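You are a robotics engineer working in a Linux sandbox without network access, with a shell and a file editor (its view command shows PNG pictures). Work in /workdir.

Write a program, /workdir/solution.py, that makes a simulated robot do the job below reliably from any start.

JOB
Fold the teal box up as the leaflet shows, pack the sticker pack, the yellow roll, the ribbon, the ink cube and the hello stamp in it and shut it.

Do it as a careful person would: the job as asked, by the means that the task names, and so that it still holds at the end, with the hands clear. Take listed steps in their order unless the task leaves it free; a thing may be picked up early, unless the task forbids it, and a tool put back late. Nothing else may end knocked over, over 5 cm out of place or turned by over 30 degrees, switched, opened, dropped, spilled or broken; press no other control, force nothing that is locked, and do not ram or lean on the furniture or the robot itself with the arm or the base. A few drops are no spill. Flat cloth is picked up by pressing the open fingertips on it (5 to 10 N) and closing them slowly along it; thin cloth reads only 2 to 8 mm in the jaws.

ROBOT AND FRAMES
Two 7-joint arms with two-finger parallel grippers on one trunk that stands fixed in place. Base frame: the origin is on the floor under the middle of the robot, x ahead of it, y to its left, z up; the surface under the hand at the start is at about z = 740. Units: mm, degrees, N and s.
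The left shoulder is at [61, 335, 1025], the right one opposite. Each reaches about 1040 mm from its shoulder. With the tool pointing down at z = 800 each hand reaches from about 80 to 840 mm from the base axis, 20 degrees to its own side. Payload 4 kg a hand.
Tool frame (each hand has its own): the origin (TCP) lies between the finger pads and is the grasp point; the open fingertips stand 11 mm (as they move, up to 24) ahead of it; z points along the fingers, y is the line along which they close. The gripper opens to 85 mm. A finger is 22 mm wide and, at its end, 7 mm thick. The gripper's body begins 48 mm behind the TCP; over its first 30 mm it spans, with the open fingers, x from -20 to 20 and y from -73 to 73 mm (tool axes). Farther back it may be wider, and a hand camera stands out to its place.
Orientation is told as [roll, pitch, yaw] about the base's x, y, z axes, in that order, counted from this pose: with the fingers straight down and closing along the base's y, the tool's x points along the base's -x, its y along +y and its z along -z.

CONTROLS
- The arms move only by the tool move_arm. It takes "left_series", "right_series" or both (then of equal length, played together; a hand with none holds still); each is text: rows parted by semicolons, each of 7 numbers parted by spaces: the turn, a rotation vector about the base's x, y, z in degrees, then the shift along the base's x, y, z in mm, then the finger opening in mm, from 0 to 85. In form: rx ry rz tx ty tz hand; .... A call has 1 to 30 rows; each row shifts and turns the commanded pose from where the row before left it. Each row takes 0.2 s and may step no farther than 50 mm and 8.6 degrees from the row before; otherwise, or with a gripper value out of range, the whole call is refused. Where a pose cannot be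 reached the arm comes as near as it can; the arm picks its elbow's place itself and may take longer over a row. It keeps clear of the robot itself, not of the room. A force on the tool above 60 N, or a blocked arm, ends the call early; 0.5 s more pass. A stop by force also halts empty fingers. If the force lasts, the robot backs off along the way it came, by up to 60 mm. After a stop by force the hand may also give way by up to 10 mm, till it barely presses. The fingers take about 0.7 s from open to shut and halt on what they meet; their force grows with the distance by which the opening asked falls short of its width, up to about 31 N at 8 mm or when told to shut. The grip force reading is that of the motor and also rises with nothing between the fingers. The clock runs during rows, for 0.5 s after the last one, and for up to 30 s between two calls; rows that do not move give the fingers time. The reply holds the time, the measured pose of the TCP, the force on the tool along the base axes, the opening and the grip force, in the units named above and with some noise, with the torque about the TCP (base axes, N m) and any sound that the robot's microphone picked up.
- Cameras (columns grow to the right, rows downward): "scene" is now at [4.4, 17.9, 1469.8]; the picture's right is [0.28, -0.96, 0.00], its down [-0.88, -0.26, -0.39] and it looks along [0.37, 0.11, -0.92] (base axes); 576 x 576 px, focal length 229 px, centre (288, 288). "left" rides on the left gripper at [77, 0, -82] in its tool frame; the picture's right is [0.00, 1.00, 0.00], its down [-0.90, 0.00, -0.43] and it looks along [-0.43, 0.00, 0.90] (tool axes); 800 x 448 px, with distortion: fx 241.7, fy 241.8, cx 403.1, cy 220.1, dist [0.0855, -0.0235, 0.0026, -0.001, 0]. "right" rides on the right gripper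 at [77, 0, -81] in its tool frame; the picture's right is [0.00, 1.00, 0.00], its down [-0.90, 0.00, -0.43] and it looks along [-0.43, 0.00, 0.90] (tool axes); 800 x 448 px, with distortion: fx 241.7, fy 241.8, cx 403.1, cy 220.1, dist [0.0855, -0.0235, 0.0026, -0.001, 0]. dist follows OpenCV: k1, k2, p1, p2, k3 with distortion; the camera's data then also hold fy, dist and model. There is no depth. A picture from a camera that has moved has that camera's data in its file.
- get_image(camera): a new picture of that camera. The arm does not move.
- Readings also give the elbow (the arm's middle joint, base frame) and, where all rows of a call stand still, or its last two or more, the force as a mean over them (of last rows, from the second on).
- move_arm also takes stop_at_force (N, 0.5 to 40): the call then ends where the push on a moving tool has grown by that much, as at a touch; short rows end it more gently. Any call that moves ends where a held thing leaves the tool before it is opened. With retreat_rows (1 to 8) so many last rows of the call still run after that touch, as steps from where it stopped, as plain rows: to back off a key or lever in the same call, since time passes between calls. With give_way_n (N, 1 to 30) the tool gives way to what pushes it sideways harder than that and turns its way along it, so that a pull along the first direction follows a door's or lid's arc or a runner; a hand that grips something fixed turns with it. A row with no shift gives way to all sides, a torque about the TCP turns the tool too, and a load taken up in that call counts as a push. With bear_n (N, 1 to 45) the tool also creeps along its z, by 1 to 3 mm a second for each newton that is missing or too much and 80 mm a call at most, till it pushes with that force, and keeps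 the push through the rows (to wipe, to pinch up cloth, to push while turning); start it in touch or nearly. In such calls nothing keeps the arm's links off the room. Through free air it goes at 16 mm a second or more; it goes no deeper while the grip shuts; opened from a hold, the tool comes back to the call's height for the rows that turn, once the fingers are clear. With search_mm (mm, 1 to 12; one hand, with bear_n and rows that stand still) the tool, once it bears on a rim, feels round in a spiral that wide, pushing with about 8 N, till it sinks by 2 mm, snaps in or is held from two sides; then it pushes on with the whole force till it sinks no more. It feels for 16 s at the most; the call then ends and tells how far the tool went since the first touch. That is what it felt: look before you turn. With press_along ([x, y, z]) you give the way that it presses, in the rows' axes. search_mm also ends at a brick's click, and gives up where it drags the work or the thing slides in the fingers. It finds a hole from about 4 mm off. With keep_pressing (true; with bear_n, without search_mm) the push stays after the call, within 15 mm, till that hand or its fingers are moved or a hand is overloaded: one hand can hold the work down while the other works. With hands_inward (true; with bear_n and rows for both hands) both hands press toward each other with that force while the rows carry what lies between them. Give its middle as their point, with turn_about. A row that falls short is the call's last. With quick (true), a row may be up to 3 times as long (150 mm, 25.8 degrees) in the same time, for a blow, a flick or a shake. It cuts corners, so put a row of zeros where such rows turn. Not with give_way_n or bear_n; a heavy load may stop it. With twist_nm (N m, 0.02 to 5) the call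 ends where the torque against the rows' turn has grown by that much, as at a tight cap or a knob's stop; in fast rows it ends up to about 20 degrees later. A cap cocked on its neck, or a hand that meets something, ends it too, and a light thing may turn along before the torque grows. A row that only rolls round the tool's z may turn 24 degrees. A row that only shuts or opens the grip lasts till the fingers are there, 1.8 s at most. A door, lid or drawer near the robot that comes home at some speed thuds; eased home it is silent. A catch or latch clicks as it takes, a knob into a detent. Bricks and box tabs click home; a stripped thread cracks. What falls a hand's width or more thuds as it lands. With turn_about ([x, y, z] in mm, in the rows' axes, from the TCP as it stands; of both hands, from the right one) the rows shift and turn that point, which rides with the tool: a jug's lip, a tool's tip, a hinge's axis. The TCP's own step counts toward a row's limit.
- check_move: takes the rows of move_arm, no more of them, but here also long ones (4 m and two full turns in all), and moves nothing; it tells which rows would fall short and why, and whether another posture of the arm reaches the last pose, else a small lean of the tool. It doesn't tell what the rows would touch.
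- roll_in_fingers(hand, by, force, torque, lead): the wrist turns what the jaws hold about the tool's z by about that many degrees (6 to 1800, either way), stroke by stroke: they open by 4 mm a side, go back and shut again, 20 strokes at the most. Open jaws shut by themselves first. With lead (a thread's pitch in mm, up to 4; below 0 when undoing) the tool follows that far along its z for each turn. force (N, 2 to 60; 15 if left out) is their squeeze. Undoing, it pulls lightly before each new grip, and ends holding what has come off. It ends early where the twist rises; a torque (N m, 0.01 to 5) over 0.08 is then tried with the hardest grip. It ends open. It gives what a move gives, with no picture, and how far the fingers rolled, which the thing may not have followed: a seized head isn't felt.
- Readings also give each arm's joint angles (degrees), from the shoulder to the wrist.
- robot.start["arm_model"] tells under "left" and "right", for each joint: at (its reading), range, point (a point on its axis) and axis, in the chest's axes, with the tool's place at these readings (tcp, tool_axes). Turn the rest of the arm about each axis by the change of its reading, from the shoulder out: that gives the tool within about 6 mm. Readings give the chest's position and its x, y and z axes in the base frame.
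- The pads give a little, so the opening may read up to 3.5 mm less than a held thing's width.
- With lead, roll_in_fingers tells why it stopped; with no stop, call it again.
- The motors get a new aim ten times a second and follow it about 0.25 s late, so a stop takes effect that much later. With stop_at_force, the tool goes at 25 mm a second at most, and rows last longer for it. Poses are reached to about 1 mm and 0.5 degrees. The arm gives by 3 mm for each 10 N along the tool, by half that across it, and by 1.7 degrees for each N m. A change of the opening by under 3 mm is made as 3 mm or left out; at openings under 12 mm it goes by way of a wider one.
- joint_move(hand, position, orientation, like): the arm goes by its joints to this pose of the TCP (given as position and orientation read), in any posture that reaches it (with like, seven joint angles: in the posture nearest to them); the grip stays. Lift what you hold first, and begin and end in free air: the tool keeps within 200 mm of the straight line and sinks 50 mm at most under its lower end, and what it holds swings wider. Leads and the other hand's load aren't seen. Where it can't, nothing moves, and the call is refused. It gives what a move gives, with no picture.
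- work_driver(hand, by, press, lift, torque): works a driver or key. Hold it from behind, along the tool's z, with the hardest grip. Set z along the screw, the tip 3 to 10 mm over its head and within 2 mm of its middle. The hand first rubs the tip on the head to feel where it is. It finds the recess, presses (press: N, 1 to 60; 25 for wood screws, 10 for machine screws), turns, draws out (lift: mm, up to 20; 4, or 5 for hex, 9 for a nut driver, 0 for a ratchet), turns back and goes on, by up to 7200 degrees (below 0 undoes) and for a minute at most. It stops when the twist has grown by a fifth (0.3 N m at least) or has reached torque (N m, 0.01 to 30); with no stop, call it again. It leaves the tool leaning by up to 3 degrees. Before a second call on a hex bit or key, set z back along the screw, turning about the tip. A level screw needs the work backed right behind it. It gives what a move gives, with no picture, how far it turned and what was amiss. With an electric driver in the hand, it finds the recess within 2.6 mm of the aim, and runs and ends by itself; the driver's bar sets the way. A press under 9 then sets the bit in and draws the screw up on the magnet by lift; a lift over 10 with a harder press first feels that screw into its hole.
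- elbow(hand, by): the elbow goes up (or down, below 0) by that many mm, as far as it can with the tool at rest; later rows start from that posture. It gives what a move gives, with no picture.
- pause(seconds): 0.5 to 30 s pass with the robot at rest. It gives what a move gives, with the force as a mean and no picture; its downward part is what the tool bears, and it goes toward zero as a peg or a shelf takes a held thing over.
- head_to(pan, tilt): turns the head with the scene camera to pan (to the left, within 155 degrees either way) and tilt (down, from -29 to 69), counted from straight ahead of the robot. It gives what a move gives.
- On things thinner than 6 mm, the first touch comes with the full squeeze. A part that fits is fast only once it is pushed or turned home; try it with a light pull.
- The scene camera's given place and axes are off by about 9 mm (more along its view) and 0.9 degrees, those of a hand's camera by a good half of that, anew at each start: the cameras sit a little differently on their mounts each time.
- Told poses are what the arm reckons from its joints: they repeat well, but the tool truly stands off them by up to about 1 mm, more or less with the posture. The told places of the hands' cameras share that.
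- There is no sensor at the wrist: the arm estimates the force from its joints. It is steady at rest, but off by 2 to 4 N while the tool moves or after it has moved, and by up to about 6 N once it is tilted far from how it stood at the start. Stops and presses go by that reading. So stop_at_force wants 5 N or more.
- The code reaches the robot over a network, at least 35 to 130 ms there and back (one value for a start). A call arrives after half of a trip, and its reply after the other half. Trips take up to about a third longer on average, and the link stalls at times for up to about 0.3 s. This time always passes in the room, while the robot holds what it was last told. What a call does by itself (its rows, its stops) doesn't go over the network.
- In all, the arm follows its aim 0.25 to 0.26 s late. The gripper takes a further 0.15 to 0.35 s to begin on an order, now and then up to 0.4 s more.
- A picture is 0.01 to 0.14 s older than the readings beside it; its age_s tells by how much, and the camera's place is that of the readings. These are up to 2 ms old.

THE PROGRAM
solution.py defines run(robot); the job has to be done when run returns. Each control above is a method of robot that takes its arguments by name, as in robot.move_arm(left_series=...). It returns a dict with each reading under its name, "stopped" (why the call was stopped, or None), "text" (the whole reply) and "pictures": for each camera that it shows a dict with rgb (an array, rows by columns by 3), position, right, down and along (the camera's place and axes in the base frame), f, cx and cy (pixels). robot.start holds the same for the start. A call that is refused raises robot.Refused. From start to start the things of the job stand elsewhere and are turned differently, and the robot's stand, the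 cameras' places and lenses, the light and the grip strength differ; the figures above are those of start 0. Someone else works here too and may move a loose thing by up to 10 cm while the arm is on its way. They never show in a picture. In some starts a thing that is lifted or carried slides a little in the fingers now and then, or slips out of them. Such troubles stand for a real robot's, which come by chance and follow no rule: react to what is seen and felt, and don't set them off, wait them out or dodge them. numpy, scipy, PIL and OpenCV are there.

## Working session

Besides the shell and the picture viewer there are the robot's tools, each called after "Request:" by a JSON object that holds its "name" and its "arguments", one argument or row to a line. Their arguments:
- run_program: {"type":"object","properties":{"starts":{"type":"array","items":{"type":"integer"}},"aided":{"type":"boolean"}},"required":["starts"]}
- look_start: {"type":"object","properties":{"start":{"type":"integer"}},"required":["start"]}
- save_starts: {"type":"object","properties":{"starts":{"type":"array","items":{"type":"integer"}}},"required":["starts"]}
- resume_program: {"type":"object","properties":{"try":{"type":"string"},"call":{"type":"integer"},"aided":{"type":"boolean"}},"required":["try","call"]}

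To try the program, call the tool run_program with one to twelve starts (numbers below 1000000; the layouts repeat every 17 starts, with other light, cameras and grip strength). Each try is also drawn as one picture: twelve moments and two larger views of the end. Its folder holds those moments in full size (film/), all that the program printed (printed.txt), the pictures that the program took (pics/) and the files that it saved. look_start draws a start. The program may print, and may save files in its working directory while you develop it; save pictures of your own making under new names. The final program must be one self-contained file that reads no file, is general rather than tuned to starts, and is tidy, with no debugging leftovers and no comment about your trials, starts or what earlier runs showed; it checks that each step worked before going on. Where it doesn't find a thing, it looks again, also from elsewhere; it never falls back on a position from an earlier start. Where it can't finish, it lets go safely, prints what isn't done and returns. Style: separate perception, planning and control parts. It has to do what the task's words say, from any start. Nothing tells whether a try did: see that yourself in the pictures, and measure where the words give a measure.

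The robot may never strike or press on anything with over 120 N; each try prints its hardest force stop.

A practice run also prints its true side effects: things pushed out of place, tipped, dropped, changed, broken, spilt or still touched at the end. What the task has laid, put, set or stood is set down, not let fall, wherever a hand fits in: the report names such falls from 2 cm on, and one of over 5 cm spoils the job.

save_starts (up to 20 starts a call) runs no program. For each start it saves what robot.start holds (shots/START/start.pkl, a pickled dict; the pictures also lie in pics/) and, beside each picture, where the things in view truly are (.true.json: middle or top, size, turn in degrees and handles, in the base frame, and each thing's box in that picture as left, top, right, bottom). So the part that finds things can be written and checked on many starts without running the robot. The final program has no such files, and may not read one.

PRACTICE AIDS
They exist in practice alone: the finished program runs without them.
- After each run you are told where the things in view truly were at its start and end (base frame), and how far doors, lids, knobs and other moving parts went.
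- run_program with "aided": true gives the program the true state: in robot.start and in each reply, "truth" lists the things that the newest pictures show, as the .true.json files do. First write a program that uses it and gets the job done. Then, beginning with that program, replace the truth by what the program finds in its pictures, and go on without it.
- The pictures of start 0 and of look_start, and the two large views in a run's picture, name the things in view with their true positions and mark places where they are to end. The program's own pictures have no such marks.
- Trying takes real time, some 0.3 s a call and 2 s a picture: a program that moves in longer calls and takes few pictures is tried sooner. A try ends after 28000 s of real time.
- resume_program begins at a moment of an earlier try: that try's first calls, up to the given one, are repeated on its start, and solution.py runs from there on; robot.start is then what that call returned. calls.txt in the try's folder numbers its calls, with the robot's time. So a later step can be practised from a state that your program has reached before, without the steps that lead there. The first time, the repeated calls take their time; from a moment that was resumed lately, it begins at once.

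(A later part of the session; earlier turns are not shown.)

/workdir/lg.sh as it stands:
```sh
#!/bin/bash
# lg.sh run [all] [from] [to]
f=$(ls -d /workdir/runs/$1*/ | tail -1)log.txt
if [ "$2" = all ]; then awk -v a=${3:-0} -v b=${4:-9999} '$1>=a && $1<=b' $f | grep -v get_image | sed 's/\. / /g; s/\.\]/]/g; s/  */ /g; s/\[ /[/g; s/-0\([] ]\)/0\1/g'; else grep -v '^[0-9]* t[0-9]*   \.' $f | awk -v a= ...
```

Request:
{"name": "resume_program", "arguments": {
  "try": "091_start84",
  "call": 226,
  "aided": true
}}

```text
start 84: the program ran to its end; ended at 1996 s after 303 calls; force stops 0; side effects: none; picture: runs/094_start84/film.png
truly, at the start (base frame, mm): teal box middle [475.0, -252.0, 741.0], turned 171.0 degrees; sticker pack middle [491.0, 104.0, 748.0], turned 77.0 degrees; teal box inside top [475.0, -254.0, 743.0], turned 171.0 degrees; yellow roll middle [652.0, -9.0, 751.0], turned 153.0 degrees; ribbon middle [571.0, 28.0, 749.0], turned -2.0 degrees; ink cube middle [336.0, 105.0, 749.0], turned -53.0 degrees; hello stamp middle [368.0, 4.0, 750.0], turned 11.0 degrees; teal box front wall middle [491.0, -149.0, 741.0], turned to -0.0 degrees (shut 90.0, open 0.0); teal box wall top middle [495.0, -124.0, 741.0], turned to -0.0 degrees (shut 90.0, open 0.0); teal box left side middle [583.0, -269.0, 741.0], turned to 0.0 degrees (shut 90.0, open 0.0); teal box left front ear middle [599.0, -163.0, 741.0], turned to -0.0 degrees (shut 90.0, open 0.0); teal box inner wall middle [499.0, -98.0, 741.0], turned to 0.0 degrees (shut 90.0, open 0.0); teal box right side middle [367.0, -236.0, 741.0], turned to 0.0 degrees (shut 90.0, open 0.0); teal box right front ear middle [384.0, -130.0, 741.0], turned to -0.0 degrees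 (shut 90.0, open 0.0); teal box leaflet middle [724.0, -314.0, 873.0], turned -92.0 degrees; teal box back wall middle [460.0, -355.0, 741.0], turned to -0.0 degrees (shut 90.0, open 0.0)
truly, at the end (base frame, mm): teal box middle [404.0, -260.0, 741.0], turned -179.0 degrees; sticker pack middle [450.0, -212.0, 751.0], turned 1.0 degrees; teal box inside top [404.0, -262.0, 743.0], turned -179.0 degrees; yellow roll middle [652.0, -9.0, 751.0], turned 153.0 degrees; ribbon middle [571.0, 28.0, 749.0], turned -2.0 degrees; ink cube middle [336.0, 105.0, 749.0], turned -53.0 degrees; hello stamp middle [368.0, 4.0, 750.0], turned 11.0 degrees; teal box lid flap middle [408.0, -502.0, 879.0], turned to 46.5 degrees (shut 90.0, open 0.0); teal box lid middle [407.0, -439.0, 815.0], turned to -0.8 degrees (shut 90.0, open 0.0); teal box left lid wing middle [488.0, -430.0, 831.0], turned to 93.5 degrees (shut 90.0, open 0.0); teal box right lid wing middle [326.0, -432.0, 831.0], turned to 93.3 degrees (shut 90.0, open 0.0); teal box wall top middle [402.0, -182.0, 787.0], turned to 80.3 degrees (shut 90.0, open 0.0); teal box front wall middle [402.0, -179.0, 764.0], turned to 89.4 degrees (shut 90.0, open 0.0); teal box inner wall middle [402.0, -186.0, 765.0], turned to 98.7 degrees (shut 90.0, open 0.0); teal box left front ear middle [461.0, -181.0, 765.0], turned to 89.6 degrees (shut 90.0, open 0.0); teal box back wall middle [405.0, -360.0, 755.0], turned to 37.7 degrees (shut 90.0, open 0.0)
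truly, parts that move: teal box front wall turns from 90 (shut) to 0 (open) degrees: -0 at the start, -0.2 to 90.7 on the way, 89.4 at the end; teal box wall top turns from 90 (shut) to 0 (open) degrees: -0 at the start, -0 to 93.6 on the way, 80.3 at the end; teal box left side turns from 90 (shut) to 0 (open) degrees: 0 at the start, 0 to 148.4 on the way, 88.7 at the end; teal box left front ear turns from 90 (shut) to 0 (open) degrees: -0 at the start, -34.3 to 150.5 on the way, 89.6 at the end; teal box inner wall turns from 90 (shut) to 0 (open) degrees: 0 at the start, 0 to 104.8 on the way, 98.7 at the end; teal box right side turns from 90 (shut) to 0 (open) degrees: 0 at the start, 0 to 149.5 on the way, 88.7 at the end; teal box right front ear turns from 90 (shut) to 0 (open) degrees: -0 at the start, -39 to 150.4 on the way, 89.6 at the end; teal box back wall turns from 90 (shut) to 0 (open) degrees: -0 at the start, -0.1 to 91.1 on the way, 37.7 at the end
packing the sticker pack: it is not between the fingers
packing the sticker pack: there is no room to take it
packing the sticker pack: there is no room to take it
packing the sticker pack: there is no room to take it
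packing the sticker pack: there is no room to take it
packing the sticker pack: there is no room to take it
packing the sticker pack: the box is not where it was
packing the sticker pack: there is no room to take it
packing the sticker pack: the box is not where it was
packing the sticker pack: there is no room to take it
packing the sticker pack: there is no room to take it
packing the sticker pack: there is no room to take it
Stopped at packing the sticker pack the sticker pack could not be packed
```

```bash
cd /workdir && cp dev/final_A.py solution.py && md5sum solution.py && ./lg.sh 094_start84 all 226 303 | cut -c1-135 | head -90
```

```text
a1bccbd4f0e2707669e90b20961e3fe6  solution.py
227 t563 experiment 2343 l [32 -18 91] F[0 -1 1] w0.0 r [-36 -333 259] F[1 0 0] w0.0 j82,66 
228 t564 experiment 2343 l [33 -18 33] F[0 0 2] w0.0 r [-36 -333 259] F[1 0 0] w0.0 j75,66 
229 t567 experiment 2344 l [32 16 34] F[1 0 0] w0.0 r [-36 -333 259] F[1 0 0] w0.0 j69,66 
230 t568 experiment 2344 l [33 -17 33] F[1 0 0] w0.0 r [-36 -333 259] F[1 0 0] w0.0 j75,66 
231 t570 experiment 2346 l [-22 47 91] F[0 -1 2] w0.0 r [-36 -333 259] F[-1 0 -1] w0.0 j66,67 
232 t571 experiment 2346 l [-22 47 33] F[0 0 0] w0.0 r [-36 -333 259] F[-1 0 0] w0.0 j59,67 
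233 t574 experiment 2347 l [2 47 33] F[-1 1 1] w0.0 r [-36 -333 259] F[-1 0 0] w0.0 j61,67 
234 t576 experiment 2347 l [-22 47 102] F[0 0 1] w0.0 r [-36 -333 259] F[-1 0 0] w0.0 j67,67 
234 t576 ===== 7 packing the sticker pack
235 t582 fly 1511 l [-2 47 151] F[0 -2 1] w85.1 r [-36 -333 259] F[-1 0 0] w0.0 j72,67 
236 t582 T left pack [54.1 56.9 13.5] e[6 2.2 12.5]
237 t591 fly 1511 l [53 58 105] F[0 0 1] w72.2 r [-36 -333 259] F[1 0 1] w0.0 j73,67 
238 t591 T left pack [44 52.9 1.5] e[-4.1 -1.9 0.5]
239 t596 fly 1511 l [42 54 105] F[1 -1 0] w72.2 r [-36 -333 259] F[1 0 1] w0.0 j72,67 
240 t597 pick 2078 l [43 54 60] F[1 -1 0] w72.2 r [-36 -333 259] F[1 0 1] w0.0 j67,67 
241 t599 pick 2079 l [44 53 31] F[0 0 1] w72.2 r [-36 -333 259] F[1 0 1] w0.0 j64,67 
242 t605 pick 2083 l [44 53 34] F[0 -1 6] w58.5 r [-36 -333 259] F[1 0 1] w0.0 j65,67 
242 t605 !! packing the sticker pack: it is not between the fingers
243 t607 release 1702 l [44 53 32] F[0 -1 2] w85.1 r [-36 -333 259] F[1 0 1] w0.0 j64,67 
244 t610 release 1704 l [44 53 212] F[1 -1 1] w85.1 r [-36 -333 259] F[1 0 1] w0.0 j88,67 
245 t616 fly 1511 l [1 149 213] F[0 0 0] w0.0 r [0 -171 212] F[1 1 -1] w0.0 j70,57 
247 t616 M 0.84 0.84 all 0.86 [417.1 -229.8 1.5] err [0.1 -0.8 0.5] fs 89/89 ns 89/89 ffe 90/90 fbe 89/87 nfe 90/90 nbe 87/86 front 90/
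248 t620 fly 1511 l [5 151 213] F[1 0 0] w0.0 r [-46 -330 259] F[1 1 -1] w0.0 j70,67 
249 t623 fly 1511 l [-43 -1 150] F[1 0 1] w85.1 r [-46 -329 259] F[1 0 0] w0.0 j75,66 
250 t623 M 0.90 all 0.90 [417 -229.4 1.4] err [0 -0.4 0.4] fs 89/89 ns 89/89 ffe 90/90 fbe 89/87 nfe 90/90 nbe 89/86 front 90/89 rim 81
250 t623 T left pack [47.6 46 0.1] e[-0.5 -2.2 0.5]
251 t655 fly 1511 l [48 45 105] F[0 0 2] w0.0 r [-45 -330 259] F[1 0 -1] w0.0 j72,66 
252 t657 draw_in 2037 l [49 45 73] F[0 0 0] w0.0 r [-45 -330 259] F[1 0 -1] w0.0 j68,66 
253 t658 draw_in 2038 l [48 46 46] F[-1 0 1] w0.0 r [-45 -330 259] F[1 0 -1] w0.0 j65,66 
254 t660 draw_in 2040 l [48 46 43] F[-1 1 7] w0.0 r [-45 -330 259] F[1 0 -1] w0.0 j64,66 
255 t662 draw_in 2041 l [31 32 43] F[2 3 6] w0.0 r [-45 -330 259] F[1 0 -1] w0.0 j64,66 
256 t663 draw_in 2042 l [29 32 90] F[0 0 0] w0.0 r [-45 -330 259] F[1 0 -1] w0.0 j69,66 
257 t666 fly 1511 l [-44 1 149] F[0 0 0] w85.1 r [-45 -330 259] F[0 1 1] w0.0 j75,66 
258 t666 M 0.88 all 0.88 [410.4 -235.2 1.8] err [-0.6 -1.2 -0.2] fs 89/89 ns 89/89 ffe 90/90 fbe 89/87 nfe 90/90 nbe 88/86 front 90/89 
258 t666 T left pack [47.3 45.8 -0.3] e[-1.7 -3 -0.5]
259 t698 fly 1511 l [49 46 104] F[-1 0 0] w0.0 r [-40 -324 259] F[0 1 1] w0.0 j71,66 
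260 t699 draw_in 2037 l [48 46 72] F[1 0 1] w0.0 r [-40 -324 259] F[0 1 1] w0.0 j68,66 
261 t701 draw_in 2038 l [47 46 46] F[1 0 1] w0.0 r [-40 -324 259] F[0 1 1] w0.0 j65,66 
262 t702 draw_in 2040 l [48 46 43] F[0 3 5] w0.0 r [-40 -324 259] F[0 0 1] w0.0 j64,66 
263 t704 draw_in 2041 l [30 32 44] F[1 3 7] w0.0 r [-40 -324 259] F[0 1 1] w0.0 j64,66 
264 t706 draw_in 2042 l [28 32 90] F[0 -1 0] w0.0 r [-40 -324 259] F[0 1 1] w0.0 j70,66 
265 t708 fly 1511 l [-45 0 150] F[0 1 1] w85.1 r [-40 -324 259] F[1 0 -1] w0.0 j75,66 
266 t708 M 0.89 all 0.89 [403.5 -241.3 1.9] err [-0.5 -0.3 -0.1] fs 89/89 ns 89/89 ffe 90/90 fbe 89/87 nfe 90/90 nbe 88/86 front 90/89 
266 t708 T left pack [46.9 45.9 -0.4] e[-2.2 -2.9 -0.5]
266 t708 !! packing the sticker pack: there is no room to take it
267 t739 release 1704 l [-38 6 208] F[0 0 0] w85.1 r [-34 -318 259] F[1 0 0] w0.0 j84,66 
268 t741 fly 1511 l [0 150 208] F[0 0 1] w0.0 r [0 -171 206] F[0 0 0] w0.0 j69,55 
270 t741 M 0.80 0.67 all 0.74 [403.8 -241.9 1.8] err [-0.2 -0.9 -0.2] fs 89/89 ns 89/89 ffe 90/90 fbe 89/87 nfe 90/90 nbe 88/86 front 9
271 t745 fly 1511 l [0 151 208] F[0 0 1] w0.0 r [-34 -318 259] F[0 0 -1] w0.0 j69,66 
272 t747 fly 1511 l [-45 0 150] F[0 0 1] w85.1 r [-34 -318 259] F[0 0 0] w0.0 j77,66 
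273 t747 M 0.88 all 0.88 [403.3 -241.4 1.9] err [-0.7 -0.4 -0.1] fs 89/89 ns 89/89 ffe 90/90 fbe 89/87 nfe 90/90 nbe 88/86 front 90/89 
273 t747 T left pack [47.3 46.2 -0.4] e[-2 -2.7 -0.5]
274 t779 fly 1511 l [48 46 105] F[0 1 0] w0.0 r [-34 -319 259] F[0 0 0] w0.0 j72,66 
275 t781 draw_in 2037 l [47 47 73] F[0 0 0] w0.0 r [-34 -319 259] F[0 0 0] w0.0 j68,66 
276 t782 draw_in 2038 l [48 45 46] F[0 0 1] w0.0 r [-34 -319 259] F[0 0 0] w0.0 j65,66 
277 t784 draw_in 2040 l [48 46 44] F[0 1 6] w0.0 r [-34 -319 259] F[0 0 0] w0.0 j64,66 
278 t786 draw_in 2041 l [30 32 43] F[1 2 7] w0.0 r [-34 -319 259] F[0 0 0] w0.0 j64,66 
279 t787 draw_in 2042 l [29 32 89] F[0 0 1] w0.0 r [-34 -319 259] F[0 0 0] w0.0 j70,66 
280 t789 fly 1511 l [-45 0 150] F[0 0 1] w85.1 r [-34 -319 259] F[-1 0 -1] w0.0 j76,66 
281 t789 M 0.89 all 0.89 [397 -246.7 2.2] err [-1 -0.7 0.2] fs 89/89 ns 89/89 ffe 90/90 fbe 89/87 nfe 90/90 nbe 88/86 front 90/89 rim 8
281 t789 T left pack [47.1 46 -0.7] e[-1.7 -2 -0.5]
282 t822 fly 1511 l [47 46 106] F[0 0 0] w0.0 r [-29 -313 259] F[0 0 -1] w0.0 j71,66 
283 t823 draw_in 2037 l [47 46 73] F[0 0 0] w0.0 r [-29 -313 259] F[0 0 -1] w0.0 j67,66 
284 t825 draw_in 2038 l [48 46 46] F[0 0 0] w0.0 r [-29 -313 259] F[0 0 -1] w0.0 j64,66 
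285 t826 draw_in 2040 l [48 46 43] F[-1 2 5] w0.0 r [-29 -313 259] F[0 0 -1] w0.0 j64,66 
286 t828 draw_in 2041 l [30 31 43] F[3 1 6] w0.0 r [-29 -313 259] F[0 0 -1] w0.0 j64,66 
287 t829 draw_in 2042 l [29 32 90] F[1 1 1] w0.0 r [-29 -313 259] F[0 0 -1] w0.0 j70,66 
288 t831 fly 1511 l [-45 0 151] F[0 0 1] w85.1 r [-29 -313 259] F[-1 1 -1] w0.0 j77,66 
289 t831 M 0.89 all 0.89 [389.6 -253.7 2.4] err [-0.4 -0.7 0.4] fs 89/89 ns 89/89 ffe 90/90 fbe 89/87 nfe 90/90 nbe 88/86 front 90/89 r
289 t831 T left pack [46.9 45.5 -0.9] e[-1.4 -3.3 -0.5]
289 t831 !! packing the sticker pack: there is no room to take it
290 t863 release 1704 l [-37 7 206] F[-1 0 0] w85.1 r [-22 -307 259] F[-1 0 -1] w0.0 j85,66 
291 t865 fly 1511 l [0 150 206] F[0 0 0] w0.0 r [1 -170 205] F[0 0 1] w0.0 j69,55 
293 t865 M 0.82 0.65 all 0.74 [390 -254.1 2.3] err [0 -1.1 0.3] fs 89/89 ns 89/89 ffe 90/90 fbe 89/87 nfe 90/90 nbe 88/86 front 90/89 r
294 t868 fly 1511 l [0 151 206] F[0 0 1] w0.0 r [-23 -306 260] F[1 -2 -1] w0.0 j69,67 
295 t871 fly 1511 l [-45 0 150] F[1 -1 1] w85.1 r [-22 -306 260] F[0 0 0] w0.0 j77,66 
296 t871 M 0.89 all 0.89 [389.8 -253.5 2.4] err [-0.2 -0.5 0.4] fs 89/89 ns 89/89 ffe 90/90 fbe 89/87 nfe 90/90 nbe 88/86 front 90/89 r
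296 t871 T left pack [46.6 45.8 -0.9] e[-1.6 -2.8 -0.5]
297 t903 fly 1511 l [46 46 106] F[1 0 0] w0.0 r [-23 -307 260] F[0 -1 2] w0.0 j71,66 
298 t905 draw_in 2037 l [47 46 74] F[0 1 0] w0.0 r [-23 -307 260] F[-1 -1 2] w0.0 j67,66 
299 t906 draw_in 2038 l [47 46 46] F[-2 0 0] w0.0 r [-23 -307 260] F[0 -1 2] w0.0 j64,66 
300 t908 draw_in 2040 l [47 46 44] F[0 1 4] w0.0 r [-23 -307 260] F[0 -1 2] w0.0 j64,66 
301 t910 draw_in 2041 l [31 31 43] F[1 1 6] w0.0 r [-23 -307 260] F[-1 -1 2] w0.0 j65,66 
302 t911 draw_in 2042 l [29 32 89] F[-1 1 0] w0.0 r [-23 -307 260] F[0 -1 1] w0.0 j70,66 
303 t913 fly 1511 l [-45 -1 151] F[0 0 0] w85.1 r [-23 -307 260] F[1 -1 1] w0.0 j77,66 
```

```bash
cd /workdir && md5sum solution.py dev/final_A.py && python3 -c "import solution; print('imports, run:', callable(solution.run))" && echo "file reads/hooks: $(grep -cE 'open\(|pickle|imread|np\.load|truth|_RESUME|draw_in' solution.py)" && for d in runs/092_* runs/093_*; do echo "$(basename $d): slips $(grep -c slipped $d/printed.txt) missed $(grep -c 'not between' $d/printed.txt) | $(tail -1 $d/printed.txt | cut -c1-60)"; done
```

```text
a1bccbd4f0e2707669e90b20961e3fe6  solution.py
a1bccbd4f0e2707669e90b20961e3fe6  dev/final_A.py
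imports, run: True
file reads/hooks: 0
092_start301: slips 1 missed 0 | The box is folded, packed and shut.
092_start302: slips 0 missed 0 | The box is folded, packed and shut.
092_start303: slips 0 missed 0 | The box is folded, packed and shut.
092_start304: slips 0 missed 0 | The box is folded, packed and shut.
092_start305: slips 0 missed 0 | The box is folded, packed and shut.
092_start306: slips 0 missed 1 | The box is folded, packed and shut.
092_start307: slips 2 missed 0 | The box is folded, packed and shut.
092_start308: slips 0 missed 0 | The box is folded, packed and shut.
092_start309: slips 0 missed 0 | The box is folded, packed and shut.
092_start310: slips 0 missed 0 | The box is folded, packed and shut.
092_start311: slips 0 missed 2 | The box is folded, packed and shut.
092_start312: slips 0 missed 0 | The box is folded, packed and shut.
093_start11083: slips 0 missed 1 | The box is folded, packed and shut.
093_start313: slips 0 missed 1 | The box is folded, packed and shut.
093_start314: slips 1 missed 1 | The box is folded, packed and shut.
093_start315: slips 0 missed 1 | The box is folded, packed and shut.
093_start316: slips 0 missed 0 | The box is folded, packed and shut.
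093_start317: slips 0 missed 1 | The box is folded, packed and shut.
093_start4021: slips 1 missed 0 | The box is folded, packed and shut.
093_start5532: slips 1 missed 0 | Stopped, since the sticker pack could not be packed. Not don
093_start6647: slips 0 missed 0 | The box is folded, packed and shut.
093_start7758: slips 0 missed 0 | The box is folded, packed and shut.
093_start8869: slips 0 missed 0 | The box is folded, packed and shut.
093_start9970: slips 0 missed 0 | The box is folded, packed and shut.
```

```bash
cd /workdir && grep -v "folded, packed and shut" runs/092_*/printed.txt runs/093_*/printed.txt | sed 's#runs/##; s#/printed.txt##' | cut -c1-130 | uniq -c
```

```text
      1 092_start301:packing the ink cube: it slipped out of the fingers
      1 092_start306:locking the front wall: the doubled wall is not between the fingers
      1 092_start307:packing the sticker pack: it slipped out of the fingers
      1 092_start307:packing the ink cube: it slipped out of the fingers
      1 092_start310:locking the front wall: the inner wall is caught on its way down
      1 092_start311:locking the front wall: the doubled wall is not between the fingers
      1 092_start311:locking the front wall: the inner wall is caught on its way down
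      1 092_start311:packing the ink cube: it is not between the fingers
      1 093_start11083:locking the front wall: the doubled wall is not between the fingers
      1 093_start11083:locking the front wall: the inner wall is caught on its way down
      1 093_start313:packing the hello stamp: it is not between the fingers
      1 093_start314:locking the front wall: the doubled wall is not between the fingers
      1 093_start314:packing the ribbon: it slipped out of the fingers
      1 093_start315:packing the ribbon: it is not between the fingers
      1 093_start317:packing the yellow roll: it is not between the fingers
      1 093_start4021:packing the sticker pack: it slipped out of the fingers
      1 093_start5532:packing the sticker pack: it slipped out of the fingers
     11 093_start5532:packing the sticker pack: there is no room to take it
      1 093_start5532:Stopped, since the sticker pack could not be packed. Not done: packing the sticker pack, packing the yellow roll, pa
      1 093_start7758:folding the far side: stopped in row 11 (left hand): the force on the tool passed its limit at 60 N (the readings ar
      2 093_start7758:locking the front wall: the inner wall is caught on its way down
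      1 093_start7758:locking the front wall: stopped in row 5 (left hand): the force on the tool passed its limit at 68 N (the readings a
      1 093_start9970:locking the front wall: the inner wall is caught on its way down
      1 093_start9970:packing the sticker pack: it was not found at close range
```

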